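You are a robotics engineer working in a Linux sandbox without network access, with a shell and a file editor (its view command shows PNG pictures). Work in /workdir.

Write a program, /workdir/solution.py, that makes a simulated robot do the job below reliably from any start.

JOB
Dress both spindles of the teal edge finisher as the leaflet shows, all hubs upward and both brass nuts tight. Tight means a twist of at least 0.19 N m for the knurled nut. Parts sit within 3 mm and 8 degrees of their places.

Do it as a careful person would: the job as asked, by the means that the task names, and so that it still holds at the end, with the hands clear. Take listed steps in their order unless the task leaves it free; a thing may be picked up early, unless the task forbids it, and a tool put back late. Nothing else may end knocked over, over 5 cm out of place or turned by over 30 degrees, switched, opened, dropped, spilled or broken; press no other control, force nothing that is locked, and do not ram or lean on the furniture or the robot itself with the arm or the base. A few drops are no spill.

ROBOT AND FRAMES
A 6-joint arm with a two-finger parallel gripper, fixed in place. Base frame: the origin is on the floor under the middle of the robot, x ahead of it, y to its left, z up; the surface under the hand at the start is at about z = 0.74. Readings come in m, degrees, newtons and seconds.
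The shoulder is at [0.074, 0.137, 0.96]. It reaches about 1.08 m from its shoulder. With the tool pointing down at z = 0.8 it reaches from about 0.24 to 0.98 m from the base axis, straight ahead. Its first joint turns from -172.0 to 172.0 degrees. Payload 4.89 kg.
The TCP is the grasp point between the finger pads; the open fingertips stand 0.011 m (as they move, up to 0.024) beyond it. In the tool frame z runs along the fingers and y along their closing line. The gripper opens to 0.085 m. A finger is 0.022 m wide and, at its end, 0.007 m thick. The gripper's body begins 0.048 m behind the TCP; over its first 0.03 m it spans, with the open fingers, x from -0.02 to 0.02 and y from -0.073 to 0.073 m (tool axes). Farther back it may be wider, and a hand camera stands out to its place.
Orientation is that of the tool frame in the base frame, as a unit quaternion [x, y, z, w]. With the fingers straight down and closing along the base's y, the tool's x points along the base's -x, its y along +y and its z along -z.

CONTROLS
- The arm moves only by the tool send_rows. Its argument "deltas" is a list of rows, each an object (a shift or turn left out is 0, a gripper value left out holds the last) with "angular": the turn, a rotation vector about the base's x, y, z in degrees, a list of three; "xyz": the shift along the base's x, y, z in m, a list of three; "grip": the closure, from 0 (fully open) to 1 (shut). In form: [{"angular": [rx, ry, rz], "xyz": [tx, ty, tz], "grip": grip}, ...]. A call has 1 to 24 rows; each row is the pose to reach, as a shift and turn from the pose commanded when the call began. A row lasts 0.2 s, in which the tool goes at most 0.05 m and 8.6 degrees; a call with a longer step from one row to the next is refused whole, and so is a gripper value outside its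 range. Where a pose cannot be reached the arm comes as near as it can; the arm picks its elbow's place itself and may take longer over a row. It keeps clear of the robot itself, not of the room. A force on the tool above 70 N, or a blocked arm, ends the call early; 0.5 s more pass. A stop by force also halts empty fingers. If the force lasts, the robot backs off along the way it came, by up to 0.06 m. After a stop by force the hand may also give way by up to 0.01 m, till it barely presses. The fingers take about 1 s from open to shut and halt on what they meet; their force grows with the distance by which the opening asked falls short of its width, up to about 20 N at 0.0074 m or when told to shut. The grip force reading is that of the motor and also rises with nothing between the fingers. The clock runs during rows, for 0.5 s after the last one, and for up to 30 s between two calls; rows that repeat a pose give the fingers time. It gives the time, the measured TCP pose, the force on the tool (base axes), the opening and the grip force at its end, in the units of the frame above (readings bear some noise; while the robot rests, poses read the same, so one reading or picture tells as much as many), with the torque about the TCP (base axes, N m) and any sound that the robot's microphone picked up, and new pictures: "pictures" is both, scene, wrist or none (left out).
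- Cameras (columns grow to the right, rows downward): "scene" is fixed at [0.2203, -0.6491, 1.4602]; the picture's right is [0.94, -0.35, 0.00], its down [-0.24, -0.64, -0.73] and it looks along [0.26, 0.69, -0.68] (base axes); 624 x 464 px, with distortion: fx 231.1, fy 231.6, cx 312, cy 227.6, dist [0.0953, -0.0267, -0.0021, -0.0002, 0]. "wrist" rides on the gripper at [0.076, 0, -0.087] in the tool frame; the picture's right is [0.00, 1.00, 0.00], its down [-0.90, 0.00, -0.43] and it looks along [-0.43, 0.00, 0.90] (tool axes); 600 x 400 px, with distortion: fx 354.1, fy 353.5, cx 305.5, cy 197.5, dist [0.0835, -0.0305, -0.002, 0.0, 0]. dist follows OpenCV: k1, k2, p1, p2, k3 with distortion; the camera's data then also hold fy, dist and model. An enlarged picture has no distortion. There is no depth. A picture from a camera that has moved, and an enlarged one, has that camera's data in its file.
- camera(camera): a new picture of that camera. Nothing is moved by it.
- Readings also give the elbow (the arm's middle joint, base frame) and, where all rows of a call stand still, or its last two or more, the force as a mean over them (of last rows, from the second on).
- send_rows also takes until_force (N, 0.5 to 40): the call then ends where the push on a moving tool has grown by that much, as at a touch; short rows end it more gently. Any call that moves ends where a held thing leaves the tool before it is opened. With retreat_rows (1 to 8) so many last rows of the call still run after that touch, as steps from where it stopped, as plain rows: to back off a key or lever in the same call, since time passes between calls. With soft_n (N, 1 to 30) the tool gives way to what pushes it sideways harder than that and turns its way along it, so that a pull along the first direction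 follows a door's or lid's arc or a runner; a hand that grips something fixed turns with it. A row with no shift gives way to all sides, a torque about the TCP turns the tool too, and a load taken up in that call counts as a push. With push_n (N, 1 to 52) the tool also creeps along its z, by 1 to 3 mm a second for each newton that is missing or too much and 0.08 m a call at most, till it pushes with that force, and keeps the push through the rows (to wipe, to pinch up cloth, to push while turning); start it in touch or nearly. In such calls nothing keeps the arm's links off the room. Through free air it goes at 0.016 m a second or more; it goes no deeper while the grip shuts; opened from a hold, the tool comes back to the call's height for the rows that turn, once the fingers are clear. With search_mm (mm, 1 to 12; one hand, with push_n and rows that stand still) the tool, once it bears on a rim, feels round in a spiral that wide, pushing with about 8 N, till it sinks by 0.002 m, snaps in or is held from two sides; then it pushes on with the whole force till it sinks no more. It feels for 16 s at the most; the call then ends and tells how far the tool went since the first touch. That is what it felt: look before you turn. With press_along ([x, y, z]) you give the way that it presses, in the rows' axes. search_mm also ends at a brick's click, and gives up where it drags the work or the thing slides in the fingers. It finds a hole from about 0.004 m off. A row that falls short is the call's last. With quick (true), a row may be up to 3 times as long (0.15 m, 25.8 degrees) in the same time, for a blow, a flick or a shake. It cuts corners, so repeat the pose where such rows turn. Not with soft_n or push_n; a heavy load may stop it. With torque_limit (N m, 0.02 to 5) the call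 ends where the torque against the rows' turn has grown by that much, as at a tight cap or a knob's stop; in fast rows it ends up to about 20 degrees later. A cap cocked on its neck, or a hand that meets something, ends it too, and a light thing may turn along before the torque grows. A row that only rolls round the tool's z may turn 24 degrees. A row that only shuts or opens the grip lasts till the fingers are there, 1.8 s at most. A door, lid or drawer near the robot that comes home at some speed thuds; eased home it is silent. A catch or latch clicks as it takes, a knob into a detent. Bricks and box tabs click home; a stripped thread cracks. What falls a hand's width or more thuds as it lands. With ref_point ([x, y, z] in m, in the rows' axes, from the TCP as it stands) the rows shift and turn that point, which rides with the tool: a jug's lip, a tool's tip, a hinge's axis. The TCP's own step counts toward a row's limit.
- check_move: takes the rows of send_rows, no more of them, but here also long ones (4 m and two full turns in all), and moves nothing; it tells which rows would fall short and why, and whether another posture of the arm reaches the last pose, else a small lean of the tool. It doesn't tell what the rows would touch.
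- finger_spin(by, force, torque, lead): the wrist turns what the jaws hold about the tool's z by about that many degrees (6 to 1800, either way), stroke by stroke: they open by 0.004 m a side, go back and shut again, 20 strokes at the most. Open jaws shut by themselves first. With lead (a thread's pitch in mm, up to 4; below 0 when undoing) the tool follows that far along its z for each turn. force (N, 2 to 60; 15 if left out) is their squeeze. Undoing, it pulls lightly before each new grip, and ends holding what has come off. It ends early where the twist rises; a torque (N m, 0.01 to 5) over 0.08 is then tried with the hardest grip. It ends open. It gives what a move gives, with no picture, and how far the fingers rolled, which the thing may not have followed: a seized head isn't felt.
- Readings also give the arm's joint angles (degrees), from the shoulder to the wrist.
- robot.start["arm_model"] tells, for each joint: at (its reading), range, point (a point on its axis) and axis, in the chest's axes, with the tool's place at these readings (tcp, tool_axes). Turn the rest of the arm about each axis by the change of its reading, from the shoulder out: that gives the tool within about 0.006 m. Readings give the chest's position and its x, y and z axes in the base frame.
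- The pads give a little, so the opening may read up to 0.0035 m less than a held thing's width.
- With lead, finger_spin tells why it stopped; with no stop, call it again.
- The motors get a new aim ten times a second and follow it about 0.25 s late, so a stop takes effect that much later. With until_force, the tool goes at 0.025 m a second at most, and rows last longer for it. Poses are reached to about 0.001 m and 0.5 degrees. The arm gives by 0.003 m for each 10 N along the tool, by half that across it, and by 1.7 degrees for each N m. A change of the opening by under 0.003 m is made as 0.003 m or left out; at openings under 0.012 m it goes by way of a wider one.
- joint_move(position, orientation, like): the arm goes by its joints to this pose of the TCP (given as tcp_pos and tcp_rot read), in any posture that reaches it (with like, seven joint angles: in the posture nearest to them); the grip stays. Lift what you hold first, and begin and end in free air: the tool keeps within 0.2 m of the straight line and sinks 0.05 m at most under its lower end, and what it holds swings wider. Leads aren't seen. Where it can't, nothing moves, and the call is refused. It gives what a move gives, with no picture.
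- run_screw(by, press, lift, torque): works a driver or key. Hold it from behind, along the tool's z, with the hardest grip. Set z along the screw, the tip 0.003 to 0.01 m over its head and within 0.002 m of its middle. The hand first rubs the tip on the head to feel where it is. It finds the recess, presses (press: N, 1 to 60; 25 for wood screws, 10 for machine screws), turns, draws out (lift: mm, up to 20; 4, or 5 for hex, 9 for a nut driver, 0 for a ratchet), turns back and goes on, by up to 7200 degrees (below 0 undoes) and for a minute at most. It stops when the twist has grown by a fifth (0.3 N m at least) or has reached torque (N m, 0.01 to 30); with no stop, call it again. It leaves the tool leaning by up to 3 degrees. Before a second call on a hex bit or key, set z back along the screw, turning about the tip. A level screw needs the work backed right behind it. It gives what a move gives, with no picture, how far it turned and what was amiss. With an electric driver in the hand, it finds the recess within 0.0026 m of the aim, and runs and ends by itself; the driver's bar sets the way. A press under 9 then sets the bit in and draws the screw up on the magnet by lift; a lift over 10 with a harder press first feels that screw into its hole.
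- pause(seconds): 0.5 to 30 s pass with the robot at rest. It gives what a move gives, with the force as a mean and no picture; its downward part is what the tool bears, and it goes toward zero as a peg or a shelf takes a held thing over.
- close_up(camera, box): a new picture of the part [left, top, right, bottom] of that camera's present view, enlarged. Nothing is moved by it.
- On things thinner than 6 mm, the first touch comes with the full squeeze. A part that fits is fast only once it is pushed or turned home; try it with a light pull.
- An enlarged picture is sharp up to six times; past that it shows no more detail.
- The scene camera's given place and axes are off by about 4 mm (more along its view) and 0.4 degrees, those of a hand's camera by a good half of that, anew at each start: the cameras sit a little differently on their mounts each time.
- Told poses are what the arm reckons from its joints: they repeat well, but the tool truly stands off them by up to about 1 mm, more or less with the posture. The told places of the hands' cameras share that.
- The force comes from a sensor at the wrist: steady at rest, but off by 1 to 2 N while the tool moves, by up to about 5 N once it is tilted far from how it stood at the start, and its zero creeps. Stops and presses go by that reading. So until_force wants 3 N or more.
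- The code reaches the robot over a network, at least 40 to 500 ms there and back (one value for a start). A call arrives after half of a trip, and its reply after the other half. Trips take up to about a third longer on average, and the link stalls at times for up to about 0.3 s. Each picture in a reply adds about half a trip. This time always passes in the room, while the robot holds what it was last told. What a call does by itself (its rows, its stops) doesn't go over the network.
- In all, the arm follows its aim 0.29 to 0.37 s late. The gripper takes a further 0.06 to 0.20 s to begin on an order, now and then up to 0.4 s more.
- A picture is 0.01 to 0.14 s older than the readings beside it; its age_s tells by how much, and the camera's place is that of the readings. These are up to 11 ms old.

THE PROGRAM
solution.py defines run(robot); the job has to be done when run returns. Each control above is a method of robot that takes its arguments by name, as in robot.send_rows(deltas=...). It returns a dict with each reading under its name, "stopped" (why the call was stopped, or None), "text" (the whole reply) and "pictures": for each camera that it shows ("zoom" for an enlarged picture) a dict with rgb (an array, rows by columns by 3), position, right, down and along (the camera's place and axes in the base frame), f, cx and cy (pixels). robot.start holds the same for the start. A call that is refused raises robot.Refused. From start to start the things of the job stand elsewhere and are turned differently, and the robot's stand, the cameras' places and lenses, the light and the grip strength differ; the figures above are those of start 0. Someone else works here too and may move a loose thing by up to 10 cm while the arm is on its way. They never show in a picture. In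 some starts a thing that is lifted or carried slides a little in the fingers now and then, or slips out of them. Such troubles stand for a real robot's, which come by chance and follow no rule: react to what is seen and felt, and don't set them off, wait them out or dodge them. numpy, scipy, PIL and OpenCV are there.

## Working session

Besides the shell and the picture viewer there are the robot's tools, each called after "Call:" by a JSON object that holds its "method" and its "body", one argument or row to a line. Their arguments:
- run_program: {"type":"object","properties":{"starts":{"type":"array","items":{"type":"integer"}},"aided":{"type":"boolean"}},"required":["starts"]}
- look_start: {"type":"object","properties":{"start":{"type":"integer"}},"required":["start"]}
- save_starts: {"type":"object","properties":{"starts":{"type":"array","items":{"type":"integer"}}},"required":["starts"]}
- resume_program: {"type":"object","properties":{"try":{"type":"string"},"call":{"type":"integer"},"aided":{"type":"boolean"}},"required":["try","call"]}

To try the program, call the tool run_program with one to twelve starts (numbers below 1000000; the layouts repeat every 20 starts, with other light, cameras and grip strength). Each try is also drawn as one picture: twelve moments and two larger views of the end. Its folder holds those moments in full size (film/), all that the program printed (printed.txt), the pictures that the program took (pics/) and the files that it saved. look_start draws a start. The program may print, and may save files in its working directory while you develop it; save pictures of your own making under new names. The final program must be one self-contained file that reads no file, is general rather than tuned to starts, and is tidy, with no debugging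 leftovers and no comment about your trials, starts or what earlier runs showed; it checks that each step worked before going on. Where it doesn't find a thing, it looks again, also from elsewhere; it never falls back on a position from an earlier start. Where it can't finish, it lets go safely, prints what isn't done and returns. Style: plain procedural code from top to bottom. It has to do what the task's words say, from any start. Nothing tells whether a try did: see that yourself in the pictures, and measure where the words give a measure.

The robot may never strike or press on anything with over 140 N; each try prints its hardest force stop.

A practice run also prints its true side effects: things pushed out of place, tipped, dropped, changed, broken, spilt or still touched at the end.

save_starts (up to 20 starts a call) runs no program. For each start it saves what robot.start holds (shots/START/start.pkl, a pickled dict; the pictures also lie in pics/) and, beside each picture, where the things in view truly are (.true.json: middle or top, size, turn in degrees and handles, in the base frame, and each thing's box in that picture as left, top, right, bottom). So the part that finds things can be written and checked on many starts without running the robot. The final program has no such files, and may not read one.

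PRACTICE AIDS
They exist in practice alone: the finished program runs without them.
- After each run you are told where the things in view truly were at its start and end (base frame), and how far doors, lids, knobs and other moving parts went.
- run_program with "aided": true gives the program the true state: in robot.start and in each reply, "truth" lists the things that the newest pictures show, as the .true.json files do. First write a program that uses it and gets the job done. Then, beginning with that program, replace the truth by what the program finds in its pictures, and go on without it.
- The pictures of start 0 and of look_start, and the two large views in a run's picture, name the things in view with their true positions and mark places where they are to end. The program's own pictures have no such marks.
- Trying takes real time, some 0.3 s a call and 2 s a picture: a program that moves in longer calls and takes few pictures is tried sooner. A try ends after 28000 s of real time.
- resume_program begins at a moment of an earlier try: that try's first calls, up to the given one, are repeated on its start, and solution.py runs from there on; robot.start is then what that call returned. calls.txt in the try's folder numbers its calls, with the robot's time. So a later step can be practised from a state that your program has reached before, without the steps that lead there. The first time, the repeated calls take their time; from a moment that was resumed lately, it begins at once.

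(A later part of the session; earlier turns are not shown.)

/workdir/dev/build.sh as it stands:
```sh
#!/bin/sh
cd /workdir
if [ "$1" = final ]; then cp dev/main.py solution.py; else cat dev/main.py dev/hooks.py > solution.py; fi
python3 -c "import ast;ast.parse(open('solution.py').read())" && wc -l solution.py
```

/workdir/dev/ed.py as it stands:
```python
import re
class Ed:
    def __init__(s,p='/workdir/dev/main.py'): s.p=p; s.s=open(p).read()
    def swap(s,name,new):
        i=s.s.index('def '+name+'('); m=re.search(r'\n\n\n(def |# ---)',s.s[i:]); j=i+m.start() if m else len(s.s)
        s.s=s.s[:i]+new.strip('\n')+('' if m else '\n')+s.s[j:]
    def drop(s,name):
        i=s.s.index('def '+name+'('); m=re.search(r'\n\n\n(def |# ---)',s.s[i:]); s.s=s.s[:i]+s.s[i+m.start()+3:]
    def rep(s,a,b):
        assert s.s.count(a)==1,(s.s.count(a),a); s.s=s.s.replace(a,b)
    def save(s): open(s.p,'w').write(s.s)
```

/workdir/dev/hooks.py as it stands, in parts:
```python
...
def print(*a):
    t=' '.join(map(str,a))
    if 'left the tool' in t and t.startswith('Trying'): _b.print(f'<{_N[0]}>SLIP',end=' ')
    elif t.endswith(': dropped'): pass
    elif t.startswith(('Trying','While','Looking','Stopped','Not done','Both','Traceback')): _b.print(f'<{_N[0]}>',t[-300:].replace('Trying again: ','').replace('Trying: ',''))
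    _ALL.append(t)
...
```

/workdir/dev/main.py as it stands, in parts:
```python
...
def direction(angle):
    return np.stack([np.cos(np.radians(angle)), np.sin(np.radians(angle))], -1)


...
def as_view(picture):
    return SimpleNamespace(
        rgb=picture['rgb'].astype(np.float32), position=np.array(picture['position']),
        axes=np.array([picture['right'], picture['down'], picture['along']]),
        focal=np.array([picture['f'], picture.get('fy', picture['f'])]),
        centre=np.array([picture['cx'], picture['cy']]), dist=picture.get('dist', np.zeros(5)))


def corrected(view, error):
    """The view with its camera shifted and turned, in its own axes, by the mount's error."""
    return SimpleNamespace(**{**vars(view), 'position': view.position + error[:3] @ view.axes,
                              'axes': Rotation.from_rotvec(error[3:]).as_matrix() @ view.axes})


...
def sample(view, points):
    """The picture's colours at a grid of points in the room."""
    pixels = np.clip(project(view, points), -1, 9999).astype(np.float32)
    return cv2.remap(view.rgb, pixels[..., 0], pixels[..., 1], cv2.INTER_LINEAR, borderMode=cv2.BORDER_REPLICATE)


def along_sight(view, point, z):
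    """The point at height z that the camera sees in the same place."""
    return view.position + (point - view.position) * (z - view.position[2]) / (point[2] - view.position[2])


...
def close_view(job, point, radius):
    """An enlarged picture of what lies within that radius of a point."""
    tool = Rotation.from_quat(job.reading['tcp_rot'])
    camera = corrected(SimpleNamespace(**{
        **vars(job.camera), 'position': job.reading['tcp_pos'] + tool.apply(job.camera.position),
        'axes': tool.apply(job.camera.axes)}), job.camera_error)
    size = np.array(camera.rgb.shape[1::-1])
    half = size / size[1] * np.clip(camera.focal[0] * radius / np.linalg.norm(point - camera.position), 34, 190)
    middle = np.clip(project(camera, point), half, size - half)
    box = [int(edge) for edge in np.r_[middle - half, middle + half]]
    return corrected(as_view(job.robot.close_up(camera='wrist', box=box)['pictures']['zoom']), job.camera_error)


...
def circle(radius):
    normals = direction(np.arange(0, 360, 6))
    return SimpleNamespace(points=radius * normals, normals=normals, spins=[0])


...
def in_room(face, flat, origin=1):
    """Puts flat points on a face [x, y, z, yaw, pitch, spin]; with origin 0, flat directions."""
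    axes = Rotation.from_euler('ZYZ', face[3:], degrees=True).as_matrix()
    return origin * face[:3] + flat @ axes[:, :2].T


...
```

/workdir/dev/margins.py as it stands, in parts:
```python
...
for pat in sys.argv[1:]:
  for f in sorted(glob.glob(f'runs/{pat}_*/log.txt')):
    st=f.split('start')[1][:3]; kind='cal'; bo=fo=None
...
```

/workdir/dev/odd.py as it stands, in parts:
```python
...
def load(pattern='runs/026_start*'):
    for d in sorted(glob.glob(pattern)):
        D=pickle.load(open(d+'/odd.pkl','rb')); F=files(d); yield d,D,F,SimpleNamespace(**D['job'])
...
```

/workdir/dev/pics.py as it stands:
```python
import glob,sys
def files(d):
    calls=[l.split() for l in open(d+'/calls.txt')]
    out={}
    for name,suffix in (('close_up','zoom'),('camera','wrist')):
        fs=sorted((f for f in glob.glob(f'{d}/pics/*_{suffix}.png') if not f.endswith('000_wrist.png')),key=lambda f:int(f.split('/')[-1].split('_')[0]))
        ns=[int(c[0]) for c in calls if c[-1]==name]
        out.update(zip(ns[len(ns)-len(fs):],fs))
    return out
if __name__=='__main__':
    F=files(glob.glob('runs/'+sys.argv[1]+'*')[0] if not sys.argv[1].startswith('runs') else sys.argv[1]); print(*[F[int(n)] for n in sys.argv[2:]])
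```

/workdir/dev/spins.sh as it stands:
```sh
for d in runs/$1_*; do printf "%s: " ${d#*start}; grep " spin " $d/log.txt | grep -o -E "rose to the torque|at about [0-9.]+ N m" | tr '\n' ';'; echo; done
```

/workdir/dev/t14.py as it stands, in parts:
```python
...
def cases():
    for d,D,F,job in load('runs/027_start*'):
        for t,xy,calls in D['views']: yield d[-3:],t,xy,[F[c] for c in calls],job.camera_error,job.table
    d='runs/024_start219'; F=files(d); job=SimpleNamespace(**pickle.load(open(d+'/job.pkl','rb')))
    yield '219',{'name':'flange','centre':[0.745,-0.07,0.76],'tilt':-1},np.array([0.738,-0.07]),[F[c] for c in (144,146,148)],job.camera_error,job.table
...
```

```bash
cd /workdir && cat > dev/t19.py <<'E'
import sys,glob,re,json,pickle; sys.path.insert(0,'dev')
from main import *
from pics import files
def pic(f):
    c=json.load(open(f.replace('.png','.json'))); c['rgb']=cv2.imread(f)[:,:,::-1].copy(); return c
P=[];A=[]
for d in sorted(glob.glob('runs/03[034]_*')+glob.glob('runs/02[89]_*')):
    try: J=pickle.load(open(d+'/job.pkl','rb'))
    except Exception as e: continue
    F=files(d); last=None
    for l in open(d+'/log.txt'):
        m=re.search(r'best_outline \(\) -> \((\[.*\]), ([-\d.]+)\)',l)
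        if m: last=np.array(eval(m[1])),float(m[2])
        m=re.search(r'\[(\d+)\] height_on_spindle \(nut, (\w+)\) -> (\S+)',l)
        if m:
            v=corrected(as_view(pic(F[int(m[1])])),J['camera_error'])
            r,g,b=np.median(sample(v,in_room(last[0],circle(0.011).points)[None])[0],0)
            (A if m[3]=='None' else P).append((round(b/g,2),m[2],d[-3:],round(last[1],2)))
print('present',sorted(P)[-8:],sorted(P)[:2]); print('absent',sorted(A))
E
python3 dev/t19.py
```

```text
present [(np.float32(0.32), 'left', '310', 0.88), (np.float32(0.32), 'left', '316', 0.91), (np.float32(0.32), 'left', '318', 0.88), (np.float32(0.33), 'right', '318', 0.88), (np.float32(0.34), 'left', '305', 0.91), (np.float32(0.35), 'left', '315', 0.92), (np.float32(0.35), 'right', '305', 0.91), (np.float32(0.35), 'right', '315', 0.91)] [(np.float32(0.26), 'left', '300', 0.88), (np.float32(0.27), 'right', '300', 0.88)]
absent [(np.float32(0.88), 'left', '201', 0.78), (np.float32(0.88), 'left', '309', 0.73), (np.float32(0.88), 'right', '319', 0.39), (np.float32(0.9), 'left', '203', 0.62), (np.float32(0.9), 'right', '201', 0.59), (np.float32(0.9), 'right', '201', 0.61), (np.float32(0.9), 'right', '201', 0.63), (np.float32(0.91), 'right', '203', 0.44), (np.float32(0.96), 'right', '311', 0.61), (np.float32(0.97), 'right', '202', 0.6), (np.float32(0.98), 'right', '308', 0.5), (np.float32(0.98), 'right', '308', 0.52)]
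```

```bash
cd /workdir && python3 dev/margins.py 028 029 030 031 02[0-5] | grep -E "absent|present"; grep -n "pose cotton" /dev/null; grep -v truth runs/034_start313/log.txt | sed -n '/===== cotton/,/===== felt/p' | grep -E "Trying|=====|fit_pose|find_part|plan_grasp|height_on|measure_f" | cut -c1-200
```

```text
absent (neg) bristle wheel   7 -0.10@206 -0.10@202 -0.09@204 -0.08@200
absent (neg) burnisher       7 -0.22@202 -0.20@205 -0.18@203 -0.16@201
absent (neg) cotton wheel    15 -0.08@200 -0.07@211 -0.07@211 -0.07@205
absent (neg) felt wheel      31 -0.16@206 -0.16@206 -0.16@206 -0.16@206
absent (neg) flange          41 -0.14@202 -0.14@200 -0.14@207 -0.14@204
absent (neg) nut             8 -0.78@201 -0.63@207 -0.63@201 -0.62@203
absent (neg) spacer          33 -0.15@205 -0.14@205 -0.14@205 -0.14@204
===== cotton wheel right t 263.5 call 130
  [130] plan_grasp () -> (0.0000, ([0.7576, -0.2633, 0.7655, -20.681, 0.0, 0.0], 0.0260, 0.0380, 0.0055, [0.0, 0.0], (0.0000, 0), True))
  [130] plan_grasp () -> (0.0000, ([0.5446, -0.0448, 0.779, -5.2765, 0.0, 0.0], 0.0360, 0.0480, 0.0055, [0.0, 0.0], (0.0000, 0), True))
  [130] plan_grasp () -> (0.0000, ([0.5928, 0.075, 0.7666, 8.0082, 0.0, 0.0], 0.0340, 0.0460, 0.0080, [0.0, 0.0], (0.0000, 0), True))
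  [134] measure_flat () -> True
  [134] find_part (cotton wheel) -> {kind=cotton wheel, xy=[0.8843, -0.0111], floor=0.7398, axis=[0.0, 0.0, 1.0], spin=-16.3856, score=0.9451, settled=True, misses=0}
  [134] plan_grasp () -> (0.0000, ([0.8843, -0.0111, 0.7808, -0.77, 0.0, 0.0], 0.0360, 0.0480, 0.0055, [0.0, 0.0], (0.0000, 0), True))
  [139] measure_flat () -> False
Trying again: the cotton wheel is not between the fingers
  [145] height_on_spindle (cotton wheel, right) -> None
  [145] plan_grasp () -> (0.0000, ([0.7576, -0.2633, 0.7655, -20.681, 0.0, 0.0], 0.0260, 0.0380, 0.0055, [0.0, 0.0], (0.0000, 0), True))
  [145] plan_grasp () -> (0.0000, ([0.5446, -0.0448, 0.779, -5.2765, 0.0, 0.0], 0.0360, 0.0480, 0.0055, [0.0, 0.0], (0.0000, 0), True))
  [145] plan_grasp () -> (0.0000, ([0.5928, 0.075, 0.7666, 8.0082, 0.0, 0.0], 0.0340, 0.0460, 0.0080, [0.0, 0.0], (0.0000, 0), True))
  [154] fit_pose (cotton wheel) -> (0.1762, [0.8958, -0.0437, 0.7722], [-0.1378, 0.4842, -0.864])
  [154] measure_fallen () -> False
  [163] fit_pose (cotton wheel) -> (0.7524, [0.8988, -0.0742, 0.7527], [-0.0082, -0.0086, 0.9999])
  [163] measure_fallen () -> True
  [163] find_part (cotton wheel) -> {kind=cotton wheel, xy=[0.8988, -0.0742], floor=0.7398, axis=[0.0, 0.0, 1.0], spin=0, score=0.9427, settled=False, misses=0}
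  [163] plan_grasp () -> (0.0000, ([0.8988, -0.0742, 0.7808, -5.0567, 0.0, 0.0], 0.0360, 0.0480, 0.0055, [0.0, 0.0], (0.0000, 0), True))
  [168] measure_flat () -> True
  [181] height_on_spindle (cotton wheel, right) -> 0.8148
===== felt wheel right t 382.0 call 181Traceback (most recent call last):
  File "/workdir/dev/margins.py", line 25, in <module>
    for k in sorted(S): print(f'{k:28s}',len(S[k]),' '.join(f'{v:.2f}@{s}' for v,s in sorted(S[k])[:4]))
                                                                                      ~~~~~~^^^^^^
TypeError: '<' not supported between instances of 'NoneType' and 'float'
```

```bash
cd /workdir && python3 - <<'E'
import sys; sys.path.insert(0,'dev')
from ed import Ed
e=Ed()
e.rep("if match < 0.4 or kind == 'nut' and blue > 0.6 * green:","if match < 0.33 or kind == 'nut' and blue > 0.6 * green:")
e.rep("""            blocks += [(distance < part.radius, entry.floor + part.disc), (distance < part.hub, entry.floor + part.height)]
""","""            blocks += [(distance < part.radius, entry.floor + part.disc),
                       (distance < part.hub, entry.floor + part.height)]
""")
e.rep("""                np.r_[along_sight(view, centre, centre[2] + shift), 0, 0, 0] for shift in np.linspace(-0.009, 0.009, 7)])
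""","""                np.r_[along_sight(view, centre, z), 0, 0, 0] for z in centre[2] + np.linspace(-0.009, 0.009, 7)])
""")
e.rep("""    forearm = np.array([[*radius * direction(angle), -0.065] for radius in (0.025, 0.06) for angle in range(0, 360, 30)])
""","""    forearm = np.array([[*radius * way, -0.065] for radius in (0.025, 0.06) for way in direction(range(0, 360, 30))])
""")
e.save()
E
awk 'length>120' dev/main.py; dev/build.sh
```

```text
1214 solution.py
```

Call:
{"method": "run_program", "body": {
  "starts": [1020,1121,1222,1323,1424,1525,1626,1727,1828,1929,2030,2131]
}}

```text
start 1020: the program ran to its end; ended at 1185 s after 421 calls; force stops 0; side effects: none; picture: runs/035_start1020/film.png
truly, at the start (base frame, m): steel flange middle [0.669, 0.329, 0.747], turned 99.0 degrees; bristle wheel middle [0.793, 0.29, 0.755], turned 97.0 degrees; grooved burnisher middle [0.508, 0.22, 0.754], turned -126.0 degrees; steel flange middle [0.862, 0.05, 0.747], turned 63.0 degrees; cotton wheel middle [0.509, -0.079, 0.754], turned 144.0 degrees; felt wheel middle [0.64, -0.257, 0.753], turned 19.0 degrees; spacer middle [0.839, -0.142, 0.746], turned -151.0 degrees; knurled nut middle [0.774, 0.468, 0.748], turned -72.0 degrees; knurled nut middle [0.57, 0.051, 0.748], turned 68.0 degrees
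truly, at the end (base frame, m): bristle wheel middle [0.717, 0.125, 0.831], turned 90.0 degrees; grooved burnisher middle [0.718, 0.125, 0.86], turned -150.0 degrees; cotton wheel middle [0.717, -0.025, 0.83], turned 150.0 degrees; felt wheel middle [0.717, -0.025, 0.857], turned 30.0 degrees; spacer middle [0.717, -0.025, 0.876], turned -150.0 degrees; knurled nut middle [0.717, -0.025, 0.891], turned 103.0 degrees; knurled nut middle [0.717, 0.125, 0.882], turned 81.0 degrees
<98>SLIP <141>SLIP <290> the nut is not between the fingers
<341>SLIP <421> Both spindles are dressed and both nuts are tight.

start 1121: the program ran to its end; ended at 871 s after 263 calls; force stops 0; side effects: none; picture: runs/035_start1121/film.png
truly, at the start (base frame, m): steel flange middle [0.544, 0.062, 0.747], turned 3.0 degrees; bristle wheel middle [0.694, 0.087, 0.755], turned -19.0 degrees; grooved burnisher middle [0.584, 0.305, 0.754], turned -106.0 degrees; steel flange middle [0.47, -0.588, 0.747], turned 153.0 degrees; cotton wheel middle [0.859, -0.47, 0.754], turned -92.0 degrees; felt wheel middle [0.382, -0.141, 0.753], turned 101.0 degrees; spacer middle [0.845, -0.329, 0.746], turned -21.0 degrees; knurled nut middle [0.362, 0.109, 0.748], turned -161.0 degrees; knurled nut middle [0.522, -0.5, 0.748], turned 139.0 degrees
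truly, at the end (base frame, m): bristle wheel middle [0.617, -0.075, 0.831], turned -30.0 degrees; grooved burnisher middle [0.617, -0.075, 0.86], turned -150.0 degrees; cotton wheel middle [0.617, -0.225, 0.83], turned -90.0 degrees; felt wheel middle [0.617, -0.225, 0.857], turned 90.0 degrees; spacer middle [0.617, -0.225, 0.876], turned -30.0 degrees; knurled nut middle [0.617, -0.225, 0.891], turned 168.0 degrees; knurled nut middle [0.617, -0.075, 0.882], turned -173.0 degrees
<263> Both spindles are dressed and both nuts are tight.

start 1222: the program ran to its end; ended at 807 s after 247 calls; force stops 0; side effects: none; picture: runs/035_start1222/film.png
truly, at the start (base frame, m): steel flange middle [0.575, -0.056, 0.747], turned 68.0 degrees; bristle wheel middle [0.786, 0.361, 0.755], turned 129.0 degrees; grooved burnisher middle [0.517, 0.087, 0.754], turned -159.0 degrees; steel flange middle [0.903, -0.027, 0.747], turned 87.0 degrees; cotton wheel middle [0.665, -0.432, 0.754], turned 64.0 degrees; felt wheel middle [0.866, -0.194, 0.753], turned -97.0 degrees; spacer middle [0.675, -0.262, 0.746], turned 176.0 degrees; knurled nut middle [0.624, 0.242, 0.748], turned 33.0 degrees; knurled nut middle [0.661, -0.187, 0.748], turned 173.0 degrees
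truly, at the end (base frame, m): bristle wheel middle [0.717, 0.075, 0.831], turned 90.0 degrees; grooved burnisher middle [0.717, 0.075, 0.86], turned -150.0 degrees; cotton wheel middle [0.717, -0.075, 0.83], turned 90.0 degrees; felt wheel middle [0.717, -0.075, 0.857], turned -90.0 degrees; spacer middle [0.717, -0.075, 0.876], turned -150.0 degrees; knurled nut middle [0.717, 0.075, 0.882], turned 24.0 degrees; knurled nut middle [0.717, -0.075, 0.891], turned 111.0 degrees
<247> Both spindles are dressed and both nuts are tight.

start 1323: the program ran to its end; ended at 831 s after 247 calls; force stops 0; side effects: none; picture: runs/035_start1323/film.png
truly, at the start (base frame, m): steel flange middle [0.666, 0.318, 0.747], turned -108.0 degrees; bristle wheel middle [0.785, 0.298, 0.755], turned -163.0 degrees; grooved burnisher middle [0.604, 0.152, 0.754], turned 39.0 degrees; steel flange middle [0.538, -0.311, 0.747], turned 62.0 degrees; cotton wheel middle [0.763, -0.286, 0.754], turned -15.0 degrees; felt wheel middle [0.93, -0.042, 0.753], turned 32.0 degrees; spacer middle [0.549, -0.18, 0.746], turned -146.0 degrees; knurled nut middle [0.801, 0.197, 0.748], turned 12.0 degrees; knurled nut middle [0.621, -0.144, 0.748], turned 138.0 degrees
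truly, at the end (base frame, m): bristle wheel middle [0.767, 0.025, 0.831], turned 150.0 degrees; grooved burnisher middle [0.767, 0.025, 0.86], turned 30.0 degrees; cotton wheel middle [0.767, -0.125, 0.83], turned -30.0 degrees; felt wheel middle [0.767, -0.125, 0.857], turned 30.0 degrees; spacer middle [0.767, -0.125, 0.876], turned -150.0 degrees; knurled nut middle [0.767, -0.125, 0.89], turned -13.0 degrees; knurled nut middle [0.767, 0.025, 0.882], turned 165.0 degrees
<247> Both spindles are dressed and both nuts are tight.

start 1424: the program ran to its end; ended at 1368 s after 481 calls; force stops 0; side effects: none; picture: runs/035_start1424/film.png
truly, at the start (base frame, m): steel flange middle [0.853, 0.039, 0.747], turned -133.0 degrees; bristle wheel middle [0.508, 0.052, 0.755], turned -110.0 degrees; grooved burnisher middle [0.721, 0.368, 0.754], turned 173.0 degrees; steel flange middle [0.557, -0.08, 0.747], turned -66.0 degrees; cotton wheel middle [0.827, -0.466, 0.754], turned -38.0 degrees; felt wheel middle [0.872, -0.137, 0.753], turned 179.0 degrees; spacer middle [0.512, -0.322, 0.746], turned -79.0 degrees; knurled nut middle [0.635, 0.228, 0.748], turned -114.0 degrees; knurled nut middle [0.599, -0.17, 0.748], turned -164.0 degrees
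truly, at the end (base frame, m): bristle wheel middle [0.717, 0.075, 0.831], turned -90.0 degrees; grooved burnisher middle [0.717, 0.075, 0.86], turned 150.0 degrees; cotton wheel middle [0.717, -0.075, 0.83], turned -30.0 degrees; felt wheel middle [0.717, -0.075, 0.857], turned -150.0 degrees; spacer middle [0.717, -0.075, 0.876], turned -30.0 degrees; knurled nut middle [0.717, 0.075, 0.882], turned -132.0 degrees; knurled nut middle [0.717, -0.075, 0.891], turned -42.0 degrees
<120>SLIP <160> the burnisher is not between the fingers
<207>SLIP <335>SLIP <425>SLIP <481> Both spindles are dressed and both nuts are tight.

start 1525: the program ran to its end; ended at 1076 s after 378 calls; force stops 0; side effects: none; picture: runs/035_start1525/film.png
truly, at the start (base frame, m): steel flange middle [0.564, -0.042, 0.747], turned -102.0 degrees; bristle wheel middle [0.635, 0.374, 0.755], turned -43.0 degrees; grooved burnisher middle [0.589, 0.085, 0.754], turned -46.0 degrees; steel flange middle [0.918, -0.014, 0.747], turned -45.0 degrees; cotton wheel middle [0.571, -0.189, 0.754], turned 97.0 degrees; felt wheel middle [0.881, -0.208, 0.753], turned -14.0 degrees; spacer middle [0.609, -0.429, 0.746], turned -163.0 degrees; knurled nut middle [0.767, 0.444, 0.748], turned -168.0 degrees; knurled nut middle [0.699, -0.267, 0.748], turned 121.0 degrees
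truly, at the end (base frame, m): bristle wheel middle [0.767, 0.075, 0.831], turned -90.0 degrees; grooved burnisher middle [0.767, 0.075, 0.86], turned -30.0 degrees; cotton wheel middle [0.767, -0.075, 0.83], turned 90.0 degrees; felt wheel middle [0.767, -0.075, 0.857], turned -30.0 degrees; spacer middle [0.767, -0.075, 0.876], turned -150.0 degrees; knurled nut middle [0.767, -0.075, 0.891], turned 155.0 degrees; knurled nut middle [0.767, 0.075, 0.882], turned 161.0 degrees
<55>SLIP <186>SLIP <296>SLIP <378> Both spindles are dressed and both nuts are tight.

start 1626: the program ran to its end; ended at 815 s after 264 calls; force stops 0; side effects: none; picture: runs/035_start1626/film.png
truly, at the start (base frame, m): steel flange middle [0.643, -0.081, 0.747], turned -24.0 degrees; bristle wheel middle [0.865, 0.101, 0.755], turned 28.0 degrees; grooved burnisher middle [0.702, 0.121, 0.754], turned 145.0 degrees; steel flange middle [0.983, -0.216, 0.747], turned 140.0 degrees; cotton wheel middle [0.705, -0.518, 0.754], turned 160.0 degrees; felt wheel middle [0.637, -0.367, 0.753], turned 71.0 degrees; spacer middle [0.594, -0.211, 0.746], turned 38.0 degrees; knurled nut middle [0.833, 0.263, 0.748], turned -146.0 degrees; knurled nut middle [0.53, -0.388, 0.748], turned -62.0 degrees
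truly, at the end (base frame, m): bristle wheel middle [0.767, -0.075, 0.831], turned 30.0 degrees; grooved burnisher middle [0.767, -0.075, 0.86], turned 150.0 degrees; cotton wheel middle [0.767, -0.225, 0.83], turned -150.0 degrees; felt wheel middle [0.767, -0.226, 0.857], turned 90.0 degrees; spacer middle [0.767, -0.226, 0.876], turned 30.0 degrees; knurled nut middle [0.767, -0.075, 0.882], turned -161.0 degrees; knurled nut middle [0.767, -0.225, 0.891], turned -34.0 degrees
<264> Both spindles are dressed and both nuts are tight.

start 1727: the program ran to its end; ended at 1376 s after 493 calls; force stops 0; side effects: none; picture: runs/035_start1727/film.png
truly, at the start (base frame, m): steel flange middle [0.818, 0.384, 0.747], turned 138.0 degrees; bristle wheel middle [0.792, 0.261, 0.755], turned -33.0 degrees; grooved burnisher middle [0.643, 0.17, 0.754], turned 122.0 degrees; steel flange middle [0.653, 0.027, 0.747], turned 125.0 degrees; cotton wheel middle [0.958, -0.487, 0.754], turned 90.0 degrees; felt wheel middle [0.99, -0.177, 0.753], turned 34.0 degrees; spacer middle [0.735, -0.511, 0.746], turned 66.0 degrees; knurled nut middle [0.785, 0.146, 0.748], turned 171.0 degrees; knurled nut middle [0.909, -0.08, 0.748], turned -82.0 degrees
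truly, at the end (base frame, m): bristle wheel middle [0.817, 0.025, 0.831], turned -29.0 degrees; grooved burnisher middle [0.817, 0.025, 0.86], turned 90.0 degrees; cotton wheel middle [0.817, -0.125, 0.83], turned 90.0 degrees; felt wheel middle [0.817, -0.125, 0.857], turned 30.0 degrees; spacer middle [0.817, -0.125, 0.876], turned 90.0 degrees; knurled nut middle [0.817, -0.125, 0.891], turned -129.0 degrees; knurled nut middle [0.817, 0.025, 0.882], turned -75.0 degrees
<76>SLIP <158> the hand met something on its way down
<184>SLIP <248>SLIP <388>SLIP <493> Both spindles are dressed and both nuts are tight.

start 1828: the program ran to its end; ended at 939 s after 281 calls; force stops 0; side effects: none; picture: runs/035_start1828/film.png
truly, at the start (base frame, m): steel flange middle [0.798, 0.188, 0.747], turned 94.0 degrees; bristle wheel middle [0.603, 0.019, 0.755], turned -61.0 degrees; grooved burnisher middle [0.772, 0.315, 0.754], turned -44.0 degrees; steel flange middle [0.911, -0.525, 0.747], turned -11.0 degrees; cotton wheel middle [0.963, -0.325, 0.754], turned -59.0 degrees; felt wheel middle [0.569, -0.405, 0.753], turned 118.0 degrees; spacer middle [0.763, -0.374, 0.746], turned 87.0 degrees; knurled nut middle [0.701, -0.175, 0.748], turned -68.0 degrees; knurled nut middle [0.706, -0.251, 0.748], turned 137.0 degrees
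truly, at the end (base frame, m): bristle wheel middle [0.817, -0.025, 0.831], turned -90.0 degrees; grooved burnisher middle [0.817, -0.025, 0.86], turned -90.0 degrees; cotton wheel middle [0.817, -0.175, 0.83], turned -30.0 degrees; felt wheel middle [0.817, -0.176, 0.857], turned 150.0 degrees; spacer middle [0.817, -0.175, 0.876], turned 88.0 degrees; knurled nut middle [0.817, -0.025, 0.882], turned -48.0 degrees; knurled nut middle [0.817, -0.175, 0.891], turned 145.0 degrees; leaflet middle [1.007, 0.139, 0.873], turned -82.0 degrees
<281> Both spindles are dressed and both nuts are tight.

start 1929: the program ran to its end; ended at 889 s after 264 calls; force stops 0; side effects: none; picture: runs/035_start1929/film.png
truly, at the start (base frame, m): steel flange middle [0.586, -0.079, 0.747], turned 6.0 degrees; bristle wheel middle [0.589, 0.106, 0.755], turned 162.0 degrees; grooved burnisher middle [0.71, 0.09, 0.754], turned -39.0 degrees; steel flange middle [0.582, -0.438, 0.747], turned -97.0 degrees; cotton wheel middle [0.587, -0.209, 0.754], turned -9.0 degrees; felt wheel middle [0.779, -0.593, 0.753], turned 110.0 degrees; spacer middle [0.52, -0.355, 0.746], turned -162.0 degrees; knurled nut middle [0.719, 0.178, 0.748], turned 51.0 degrees; knurled nut middle [0.8, -0.327, 0.748], turned -83.0 degrees
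truly, at the end (base frame, m): bristle wheel middle [0.717, -0.075, 0.831], turned 150.0 degrees; grooved burnisher middle [0.717, -0.075, 0.86], turned -30.0 degrees; cotton wheel middle [0.717, -0.225, 0.83], turned -30.0 degrees; felt wheel middle [0.717, -0.225, 0.857], turned 150.0 degrees; spacer middle [0.717, -0.225, 0.876], turned -150.0 degrees; knurled nut middle [0.717, -0.075, 0.882], turned 37.0 degrees; knurled nut middle [0.717, -0.225, 0.891], turned -82.0 degrees
<264> Both spindles are dressed and both nuts are tight.

start 2030: the program ran to its end; ended at 1011 s after 292 calls; force stops 0; side effects: none; picture: runs/035_start2030/film.png
truly, at the start (base frame, m): steel flange middle [0.589, 0.325, 0.747], turned 151.0 degrees; bristle wheel middle [0.58, 0.1, 0.755], turned -97.0 degrees; grooved burnisher middle [0.665, 0.454, 0.754], turned -37.0 degrees; steel flange middle [0.598, -0.122, 0.747], turned 172.0 degrees; cotton wheel middle [0.696, -0.485, 0.754], turned -92.0 degrees; felt wheel middle [0.687, -0.294, 0.753], turned -97.0 degrees; spacer middle [0.57, -0.324, 0.746], turned 101.0 degrees; knurled nut middle [0.531, 0.22, 0.748], turned 48.0 degrees; knurled nut middle [0.583, -0.013, 0.748], turned -164.0 degrees
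truly, at the end (base frame, m): bristle wheel middle [0.717, 0.075, 0.831], turned -90.0 degrees; grooved burnisher middle [0.717, 0.075, 0.86], turned -90.0 degrees; cotton wheel middle [0.717, -0.075, 0.83], turned -90.0 degrees; felt wheel middle [0.717, -0.075, 0.857], turned -90.0 degrees; spacer middle [0.717, -0.075, 0.876], turned 150.0 degrees; knurled nut middle [0.717, -0.075, 0.891], turned 25.0 degrees; knurled nut middle [0.717, 0.075, 0.882], turned -154.0 degrees
<54>SLIP <292> Both spindles are dressed and both nuts are tight.

start 2131: the program ran to its end; ended at 918 s after 300 calls; force stops 0; side effects: none; picture: runs/035_start2131/film.png
truly, at the start (base frame, m): steel flange middle [0.882, 0.302, 0.747], turned 141.0 degrees; bristle wheel middle [0.767, 0.247, 0.755], turned -107.0 degrees; grooved burnisher middle [0.57, -0.091, 0.754], turned 62.0 degrees; steel flange middle [0.704, -0.084, 0.747], turned 10.0 degrees; cotton wheel middle [0.922, -0.381, 0.754], turned -79.0 degrees; felt wheel middle [0.677, -0.346, 0.753], turned 47.0 degrees; spacer middle [0.647, -0.545, 0.746], turned -179.0 degrees; knurled nut middle [0.948, -0.103, 0.748], turned 6.0 degrees; knurled nut middle [0.72, -0.185, 0.748], turned -101.0 degrees
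truly, at the end (base frame, m): bristle wheel middle [0.817, -0.025, 0.831], turned -151.0 degrees; grooved burnisher middle [0.817, -0.025, 0.86], turned 90.0 degrees; cotton wheel middle [0.817, -0.175, 0.83], turned -90.0 degrees; felt wheel middle [0.817, -0.176, 0.857], turned 90.0 degrees; spacer middle [0.817, -0.176, 0.876], turned -150.0 degrees; knurled nut middle [0.817, -0.175, 0.891], turned 158.0 degrees; knurled nut middle [0.817, -0.025, 0.882], turned -91.0 degrees
<300> Both spindles are dressed and both nuts are tight.
```

```bash
cd /workdir && sh dev/spins.sh 035 | grep -v "rose to the torque;rose to the torque;$"; grep -v truth runs/035_start1727/log.txt | grep -B9 -A12 "met something" | grep -E "Trying|=====|fit_pose|find_part|TOUCH|measure_f" | cut -c1-200;  python3 dev/margins.py 035 | grep -E "absent|present|pose|cal|flat" | cut -c1-70
```

```text
  [154] measure_flat () -> True
  [154] find_part (burnisher) -> {kind=burnisher, xy=[0.6422, 0.1696], floor=0.7391, axis=[0.0, 0.0, 1.0], spin=-27.7617, score=0.9209, settled=True, misses=0}
  [158] t=349.1 p=[0.6422, 0.1692, 0.7808] F=[-0.1, 0.9, 2.4] T=[-0.18, 0.09, -0.02] w=0.0601 g=0.3 stopped in row 16: TOUCH 
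Trying again: the hand met something on its way down
  [176] fit_pose (burnisher) -> (0.6601, [0.6669, 0.1059, 0.7528], [0.0027, -0.0054, 1.0])
  [176] measure_fallen () -> True
  [176] find_part (burnisher) -> {kind=burnisher, xy=[0.6669, 0.1059], floor=0.7391, axis=[0.0, 0.0, 1.0], spin=0, score=0.9257, settled=False, misses=0}
absent (neg) bristle wheel   2 -0.08@102 -0.08@102
absent (neg) burnisher       4 -0.23@172 -0.22@172 -0.16@142 -0.15@142
absent (neg) cotton wheel    3 -0.08@172 -0.07@152 -0.04@142
absent (neg) flange          3 -0.12@203 -0.11@152 -0.10@172
absent (neg) nut             5 -0.75@142 -0.55@102 -0.52@142 -0.52@152
absent (neg) spacer          1 -0.12@172
cal match                    96 0.73@102 0.74@152 0.76@102 0.76@102
flat FALSE share (neg)       2 -0.48@102 -0.43@142
flat share                   242 0.96@122 0.96@152 0.96@172 0.96@192
pose bristle wheel           2 0.53@102 0.53@102
pose burnisher               4 0.66@172 0.67@172 0.69@142 0.70@142
pose cotton wheel            3 0.70@172 0.71@152 0.75@142
pose flange                  3 0.63@152 0.64@172 0.72@203
pose nut                     7 0.61@102 0.65@142 0.67@102 0.67@102
pose spacer                  1 0.73@172
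present bristle wheel        12 0.67@192 0.68@112 0.69@102 0.73@162
present burnisher            12 0.73@152 0.73@102 0.73@122 0.74@142
present cotton wheel         12 0.54@192 0.61@142 0.61@102 0.62@122
present felt wheel           12 0.59@192 0.64@112 0.66@152 0.66@122
present flange               24 0.45@192 0.46@192 0.50@102 0.52@203
present nut                  24 0.87@192 0.87@192 0.88@112 0.88@142
present spacer               12 0.61@152 0.62@192 0.63@122 0.63@102
```

```bash
cd /workdir && dev/build.sh final && cmp solution.py dev/main.py && grep -n -E "open\(|pickle|truth|_N\[|debug|TODO" solution.py
```

```text
1158 solution.py
```

Call:
{"method": "run_program", "body": {
  "starts": [2232,2333,2434,2535,2636,2737,2838,2939,3040,3147,3248,3351]
}}

```text
start 2232: the program ran to its end; ended at 1395 s after 484 calls; force stops 0; side effects: none; picture: runs/036_start2232/film.png
truly, at the start (base frame, m): steel flange middle [0.612, 0.418, 0.747], turned 111.0 degrees; bristle wheel middle [0.621, -0.038, 0.755], turned 128.0 degrees; grooved burnisher middle [0.647, 0.132, 0.754], turned -132.0 degrees; steel flange middle [0.686, -0.271, 0.747], turned -83.0 degrees; cotton wheel middle [0.875, -0.38, 0.754], turned 126.0 degrees; felt wheel middle [0.891, -0.192, 0.753], turned 131.0 degrees; spacer middle [0.773, -0.228, 0.746], turned 114.0 degrees; knurled nut middle [0.569, 0.113, 0.748], turned 22.0 degrees; knurled nut middle [0.585, -0.359, 0.748], turned 157.0 degrees
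truly, at the end (base frame, m): bristle wheel middle [0.767, 0.075, 0.831], turned 150.0 degrees; grooved burnisher middle [0.767, 0.075, 0.86], turned 150.0 degrees; cotton wheel middle [0.767, -0.075, 0.83], turned 150.0 degrees; felt wheel middle [0.767, -0.075, 0.857], turned 150.0 degrees; spacer middle [0.767, -0.076, 0.876], turned 150.0 degrees; knurled nut middle [0.767, -0.075, 0.891], turned 6.0 degrees; knurled nut middle [0.767, 0.075, 0.882], turned -162.0 degrees
Trying again: stopped in row 24: the held thing left the tool; the commanded pose is now the measured one
Trying again: stopped in row 7: the held thing left the tool; the commanded pose is now the measured one
Trying again: stopped in row 8: the held thing left the tool; the commanded pose is now the measured one
Trying again: the burnisher could not be taken where it lay
Trying again: stopped in row 16: the held thing left the tool; the commanded pose is now the measured one
Trying again: stopped in row 9: the held thing left the tool; the commanded pose is now the measured one
Both spindles are dressed and both nuts are tight.

start 2333: the program ran to its end; ended at 906 s after 310 calls; force stops 0; side effects: none; picture: runs/036_start2333/film.png
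truly, at the start (base frame, m): steel flange middle [0.867, 0.181, 0.747], turned -114.0 degrees; bristle wheel middle [0.806, 0.343, 0.755], turned 51.0 degrees; grooved burnisher middle [0.619, 0.385, 0.754], turned 159.0 degrees; steel flange middle [0.664, -0.225, 0.747], turned 51.0 degrees; cotton wheel middle [0.885, -0.011, 0.754], turned -166.0 degrees; felt wheel middle [0.544, -0.045, 0.753], turned 142.0 degrees; spacer middle [0.758, -0.264, 0.746], turned -106.0 degrees; knurled nut middle [0.592, 0.076, 0.748], turned -46.0 degrees; knurled nut middle [0.545, -0.198, 0.748], turned -175.0 degrees
truly, at the end (base frame, m): bristle wheel middle [0.717, 0.075, 0.831], turned 30.0 degrees; grooved burnisher middle [0.717, 0.075, 0.86], turned 150.0 degrees; cotton wheel middle [0.717, -0.075, 0.83], turned -150.0 degrees; felt wheel middle [0.717, -0.075, 0.857], turned 150.0 degrees; spacer middle [0.717, -0.075, 0.876], turned -90.0 degrees; knurled nut middle [0.717, 0.075, 0.882], turned -41.0 degrees; knurled nut middle [0.717, -0.075, 0.891], turned -147.0 degrees
Trying again: stopped in row 5: the held thing left the tool; the commanded pose is now the measured one
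Trying again: the cotton wheel is not between the fingers
Both spindles are dressed and both nuts are tight.

start 2434: the program ran to its end; ended at 983 s after 303 calls; force stops 0; side effects: none; picture: runs/036_start2434/film.png
truly, at the start (base frame, m): steel flange middle [0.595, 0.365, 0.747], turned 66.0 degrees; bristle wheel middle [0.848, 0.23, 0.755], turned 11.0 degrees; grooved burnisher middle [0.849, 0.348, 0.754], turned -35.0 degrees; steel flange middle [0.738, -0.534, 0.747], turned 89.0 degrees; cotton wheel middle [0.856, -0.347, 0.754], turned -105.0 degrees; felt wheel middle [0.943, -0.029, 0.753], turned 68.0 degrees; spacer middle [0.547, -0.066, 0.746], turned -6.0 degrees; knurled nut middle [0.619, 0.008, 0.748], turned 73.0 degrees; knurled nut middle [0.61, -0.398, 0.748], turned 154.0 degrees
truly, at the end (base frame, m): bristle wheel middle [0.767, 0.025, 0.831], turned -30.0 degrees; grooved burnisher middle [0.767, 0.025, 0.86], turned -90.0 degrees; cotton wheel middle [0.767, -0.125, 0.83], turned -90.0 degrees; felt wheel middle [0.767, -0.125, 0.857], turned 30.0 degrees; spacer middle [0.767, -0.125, 0.876], turned -30.0 degrees; knurled nut middle [0.767, 0.025, 0.882], turned 84.0 degrees; knurled nut middle [0.767, -0.125, 0.891], turned -170.0 degrees
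Trying again: the burnisher is not between the fingers
Both spindles are dressed and both nuts are tight.

start 2535: the program ran to its end; ended at 954 s after 312 calls; force stops 0; side effects: none; picture: runs/036_start2535/film.png
truly, at the start (base frame, m): steel flange middle [0.879, 0.016, 0.747], turned -95.0 degrees; bristle wheel middle [0.744, 0.311, 0.755], turned 27.0 degrees; grooved burnisher middle [0.854, 0.179, 0.754], turned 29.0 degrees; steel flange middle [0.74, -0.213, 0.747], turned -15.0 degrees; cotton wheel middle [0.709, -0.418, 0.754], turned 167.0 degrees; felt wheel middle [0.502, -0.1, 0.753], turned -136.0 degrees; spacer middle [0.81, -0.222, 0.746], turned -92.0 degrees; knurled nut middle [0.567, 0.188, 0.748], turned 149.0 degrees; knurled nut middle [0.648, 0.021, 0.748], turned -84.0 degrees
truly, at the end (base frame, m): bristle wheel middle [0.767, 0.075, 0.831], turned 30.0 degrees; grooved burnisher middle [0.767, 0.075, 0.86], turned 30.0 degrees; cotton wheel middle [0.767, -0.075, 0.83], turned -150.0 degrees; felt wheel middle [0.767, -0.075, 0.857], turned -150.0 degrees; spacer middle [0.767, -0.075, 0.876], turned -90.0 degrees; knurled nut middle [0.767, -0.075, 0.891], turned -133.0 degrees; knurled nut middle [0.767, 0.075, 0.882], turned -74.0 degrees
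Trying again: stopped in row 5: the held thing left the tool; the commanded pose is now the measured one
Both spindles are dressed and both nuts are tight.

start 2636: the program ran to its end; ended at 1129 s after 392 calls; force stops 0; side effects: none; picture: runs/036_start2636/film.png
truly, at the start (base frame, m): steel flange middle [0.64, -0.011, 0.747], turned -52.0 degrees; bristle wheel middle [0.75, 0.203, 0.755], turned -155.0 degrees; grooved burnisher middle [0.686, 0.316, 0.754], turned -2.0 degrees; steel flange middle [0.677, -0.467, 0.747], turned -79.0 degrees; cotton wheel middle [0.554, -0.14, 0.754], turned -66.0 degrees; felt wheel middle [0.916, -0.176, 0.753], turned 50.0 degrees; spacer middle [0.746, -0.231, 0.746], turned 16.0 degrees; knurled nut middle [0.929, -0.009, 0.748], turned -180.0 degrees; knurled nut middle [0.671, -0.386, 0.748], turned 69.0 degrees
truly, at the end (base frame, m): bristle wheel middle [0.767, 0.025, 0.831], turned -150.0 degrees; grooved burnisher middle [0.767, 0.025, 0.86], turned -30.0 degrees; cotton wheel middle [0.767, -0.125, 0.83], turned -90.0 degrees; felt wheel middle [0.767, -0.125, 0.857], turned 30.0 degrees; spacer middle [0.767, -0.125, 0.876], turned 90.0 degrees; knurled nut middle [0.767, 0.025, 0.882], turned 173.0 degrees; knurled nut middle [0.767, -0.125, 0.891], turned 92.0 degrees
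Trying again: stopped in row 9: the held thing left the tool; the commanded pose is now the measured one
Trying again: stopped in row 6: the held thing left the tool; the commanded pose is now the measured one
Trying again: stopped in row 8: the held thing left the tool; the commanded pose is now the measured one
Both spindles are dressed and both nuts are tight.

start 2737: the program ran to its end; ended at 869 s after 264 calls; force stops 0; side effects: none; picture: runs/036_start2737/film.png
truly, at the start (base frame, m): steel flange middle [0.587, 0.007, 0.747], turned 169.0 degrees; bristle wheel middle [0.551, 0.171, 0.755], turned 58.0 degrees; grooved burnisher middle [0.652, 0.347, 0.754], turned 37.0 degrees; steel flange middle [0.624, -0.323, 0.747], turned 30.0 degrees; cotton wheel middle [0.961, -0.341, 0.754], turned 171.0 degrees; felt wheel middle [0.553, -0.114, 0.753], turned -48.0 degrees; spacer middle [0.841, -0.185, 0.746], turned 66.0 degrees; knurled nut middle [0.921, 0.094, 0.748], turned -73.0 degrees; knurled nut middle [0.76, -0.232, 0.748], turned 15.0 degrees
truly, at the end (base frame, m): bristle wheel middle [0.767, 0.075, 0.831], turned 29.0 degrees; grooved burnisher middle [0.767, 0.075, 0.86], turned 30.0 degrees; cotton wheel middle [0.767, -0.075, 0.83], turned -150.0 degrees; felt wheel middle [0.767, -0.075, 0.857], turned -30.0 degrees; spacer middle [0.767, -0.075, 0.876], turned -31.0 degrees; knurled nut middle [0.767, -0.075, 0.891], turned -114.0 degrees; knurled nut middle [0.767, 0.075, 0.882], turned 42.0 degrees
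Both spindles are dressed and both nuts are tight.

start 2838: the program ran to its end; ended at 948 s after 319 calls; force stops 0; side effects: none; picture: runs/036_start2838/film.png
truly, at the start (base frame, m): steel flange middle [0.531, -0.055, 0.747], turned 23.0 degrees; bristle wheel middle [0.591, 0.293, 0.755], turned -144.0 degrees; grooved burnisher middle [0.795, -0.017, 0.754], turned -175.0 degrees; steel flange middle [0.495, 0.126, 0.747], turned -64.0 degrees; cotton wheel middle [0.493, -0.222, 0.754], turned -158.0 degrees; felt wheel middle [0.787, -0.15, 0.753], turned 3.0 degrees; spacer middle [0.635, -0.38, 0.746], turned 53.0 degrees; knurled nut middle [0.7, 0.327, 0.748], turned -92.0 degrees; knurled nut middle [0.882, -0.074, 0.748], turned -158.0 degrees
truly, at the end (base frame, m): bristle wheel middle [0.667, 0.075, 0.831], turned -150.0 degrees; grooved burnisher middle [0.667, 0.075, 0.86], turned -150.0 degrees; cotton wheel middle [0.667, -0.075, 0.83], turned -150.0 degrees; felt wheel middle [0.667, -0.075, 0.857], turned 30.0 degrees; spacer middle [0.667, -0.076, 0.876], turned 90.0 degrees; knurled nut middle [0.667, -0.075, 0.891], turned -116.0 degrees; knurled nut middle [0.667, 0.075, 0.882], turned -137.0 degrees
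Trying again: stopped in row 4: the held thing left the tool; the commanded pose is now the measured one
Both spindles are dressed and both nuts are tight.

start 2939: the program ran to its end; ended at 1735 s after 631 calls; force stops 0; side effects: none; picture: runs/036_start2939/film.png
truly, at the start (base frame, m): steel flange middle [0.945, -0.049, 0.747], turned 116.0 degrees; bristle wheel middle [0.737, 0.096, 0.755], turned -112.0 degrees; grooved burnisher middle [0.748, 0.218, 0.754], turned 43.0 degrees; steel flange middle [0.678, -0.16, 0.747], turned 53.0 degrees; cotton wheel middle [0.837, -0.379, 0.754], turned 98.0 degrees; felt wheel middle [0.695, -0.328, 0.753], turned -145.0 degrees; spacer middle [0.71, -0.464, 0.746], turned 121.0 degrees; knurled nut middle [0.774, 0.365, 0.748], turned -145.0 degrees; knurled nut middle [0.921, -0.165, 0.748], turned 125.0 degrees
truly, at the end (base frame, m): bristle wheel middle [0.817, -0.026, 0.831], turned -150.0 degrees; grooved burnisher middle [0.817, -0.026, 0.86], turned 30.0 degrees; cotton wheel middle [0.817, -0.175, 0.83], turned 83.0 degrees; felt wheel middle [0.817, -0.175, 0.857], turned -157.0 degrees; spacer middle [0.817, -0.175, 0.876], turned 143.0 degrees; knurled nut middle [0.817, -0.025, 0.882], turned -163.0 degrees
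Trying again: the fingers did not close on the flange
Trying again: the nut could not be taken where it lay
Trying again: the nut could not be taken where it lay
Trying again: the nut could not be taken where it lay
Trying again: the nut could not be taken where it lay
Trying again: the hand met something on its way down
Trying again: the hand met something on its way down
Trying again: the hand met something on its way down
Trying again: the hand met something on its way down
Trying again: the hand met something on its way down
Trying again: the hand met something on its way down
Trying again: the hand met something on its way down
Trying again: the hand met something on its way down
Trying again: the hand met something on its way down
Trying again: the hand met something on its way down
Trying again: the hand met something on its way down
Stopped: the nut could not be fitted on the right spindle
Not done: nut (right)

start 3040: the program ran to its end; ended at 919 s after 313 calls; force stops 0; side effects: none; picture: runs/036_start3040/film.png
truly, at the start (base frame, m): steel flange middle [0.669, 0.329, 0.747], turned 99.0 degrees; bristle wheel middle [0.793, 0.29, 0.755], turned 97.0 degrees; grooved burnisher middle [0.508, 0.22, 0.754], turned -126.0 degrees; steel flange middle [0.862, 0.05, 0.747], turned 63.0 degrees; cotton wheel middle [0.509, -0.079, 0.754], turned 144.0 degrees; felt wheel middle [0.64, -0.257, 0.753], turned 19.0 degrees; spacer middle [0.839, -0.142, 0.746], turned -151.0 degrees; knurled nut middle [0.774, 0.468, 0.748], turned -72.0 degrees; knurled nut middle [0.57, 0.051, 0.748], turned 68.0 degrees
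truly, at the end (base frame, m): bristle wheel middle [0.717, 0.125, 0.831], turned 90.0 degrees; grooved burnisher middle [0.717, 0.125, 0.86], turned -150.0 degrees; cotton wheel middle [0.717, -0.025, 0.83], turned 150.0 degrees; felt wheel middle [0.717, -0.025, 0.857], turned 30.0 degrees; spacer middle [0.717, -0.026, 0.876], turned -150.0 degrees; knurled nut middle [0.717, -0.025, 0.891], turned -102.0 degrees; knurled nut middle [0.717, 0.125, 0.882], turned 76.0 degrees
Trying again: the burnisher is not between the fingers
Trying again: stopped in row 6: the held thing left the tool; the commanded pose is now the measured one
Both spindles are dressed and both nuts are tight.

start 3147: the program ran to its end; ended at 924 s after 298 calls; force stops 0; side effects: none; picture: runs/036_start3147/film.png
truly, at the start (base frame, m): steel flange middle [0.818, 0.384, 0.747], turned 138.0 degrees; bristle wheel middle [0.792, 0.26, 0.755], turned -33.0 degrees; grooved burnisher middle [0.643, 0.17, 0.754], turned 122.0 degrees; steel flange middle [0.653, 0.026, 0.747], turned 125.0 degrees; cotton wheel middle [0.957, -0.488, 0.754], turned 90.0 degrees; felt wheel middle [0.99, -0.177, 0.753], turned 34.0 degrees; knurled nut middle [0.785, 0.146, 0.748], turned 171.0 degrees; knurled nut middle [0.909, -0.08, 0.748], turned -82.0 degrees
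truly, at the end (base frame, m): bristle wheel middle [0.817, 0.025, 0.831], turned -30.0 degrees; grooved burnisher middle [0.817, 0.025, 0.86], turned 90.0 degrees; cotton wheel middle [0.817, -0.125, 0.83], turned 90.0 degrees; felt wheel middle [0.817, -0.125, 0.857], turned 30.0 degrees; spacer middle [0.817, -0.125, 0.876], turned 90.0 degrees; knurled nut middle [0.817, -0.125, 0.891], turned -123.0 degrees; knurled nut middle [0.817, 0.025, 0.882], turned -76.0 degrees
Both spindles are dressed and both nuts are tight.

start 3248: the program ran to its end; ended at 869 s after 281 calls; force stops 0; side effects: none; picture: runs/036_start3248/film.png
truly, at the start (base frame, m): steel flange middle [0.798, 0.188, 0.747], turned 94.0 degrees; bristle wheel middle [0.603, 0.019, 0.755], turned -61.0 degrees; grooved burnisher middle [0.772, 0.315, 0.754], turned -44.0 degrees; steel flange middle [0.911, -0.525, 0.747], turned -11.0 degrees; cotton wheel middle [0.963, -0.325, 0.754], turned -59.0 degrees; felt wheel middle [0.569, -0.405, 0.753], turned 118.0 degrees; spacer middle [0.763, -0.374, 0.746], turned 87.0 degrees; knurled nut middle [0.701, -0.175, 0.748], turned -68.0 degrees; knurled nut middle [0.706, -0.251, 0.748], turned 137.0 degrees
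truly, at the end (base frame, m): bristle wheel middle [0.817, -0.025, 0.831], turned -90.0 degrees; grooved burnisher middle [0.817, -0.025, 0.86], turned -90.0 degrees; cotton wheel middle [0.817, -0.175, 0.83], turned -30.0 degrees; felt wheel middle [0.817, -0.175, 0.857], turned 150.0 degrees; spacer middle [0.817, -0.175, 0.876], turned 90.0 degrees; knurled nut middle [0.817, -0.175, 0.891], turned -64.0 degrees; knurled nut middle [0.817, -0.025, 0.882], turned 156.0 degrees; leaflet middle [1.007, 0.139, 0.873], turned -82.0 degrees
Both spindles are dressed and both nuts are tight.

start 3351: the program ran to its end; ended at 1083 s after 342 calls; force stops 0; side effects: none; picture: runs/036_start3351/film.png
truly, at the start (base frame, m): steel flange middle [0.882, 0.302, 0.747], turned 141.0 degrees; bristle wheel middle [0.767, 0.247, 0.755], turned -107.0 degrees; grooved burnisher middle [0.57, -0.091, 0.754], turned 62.0 degrees; steel flange middle [0.704, -0.084, 0.747], turned 10.0 degrees; cotton wheel middle [0.923, -0.381, 0.754], turned -79.0 degrees; felt wheel middle [0.677, -0.346, 0.753], turned 47.0 degrees; spacer middle [0.648, -0.545, 0.746], turned -179.0 degrees; knurled nut middle [0.948, -0.103, 0.748], turned 6.0 degrees; knurled nut middle [0.72, -0.185, 0.748], turned -101.0 degrees
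truly, at the end (base frame, m): bristle wheel middle [0.817, -0.025, 0.831], turned -150.0 degrees; grooved burnisher middle [0.817, -0.025, 0.86], turned -90.0 degrees; cotton wheel middle [0.817, -0.175, 0.83], turned -90.0 degrees; felt wheel middle [0.817, -0.175, 0.857], turned 90.0 degrees; spacer middle [0.817, -0.175, 0.876], turned -150.0 degrees; knurled nut middle [0.817, -0.175, 0.891], turned 158.0 degrees; knurled nut middle [0.817, -0.025, 0.882], turned -87.0 degrees
Trying again: stopped in row 6: the held thing left the tool; the commanded pose is now the measured one
Both spindles are dressed and both nuts are tight.
```

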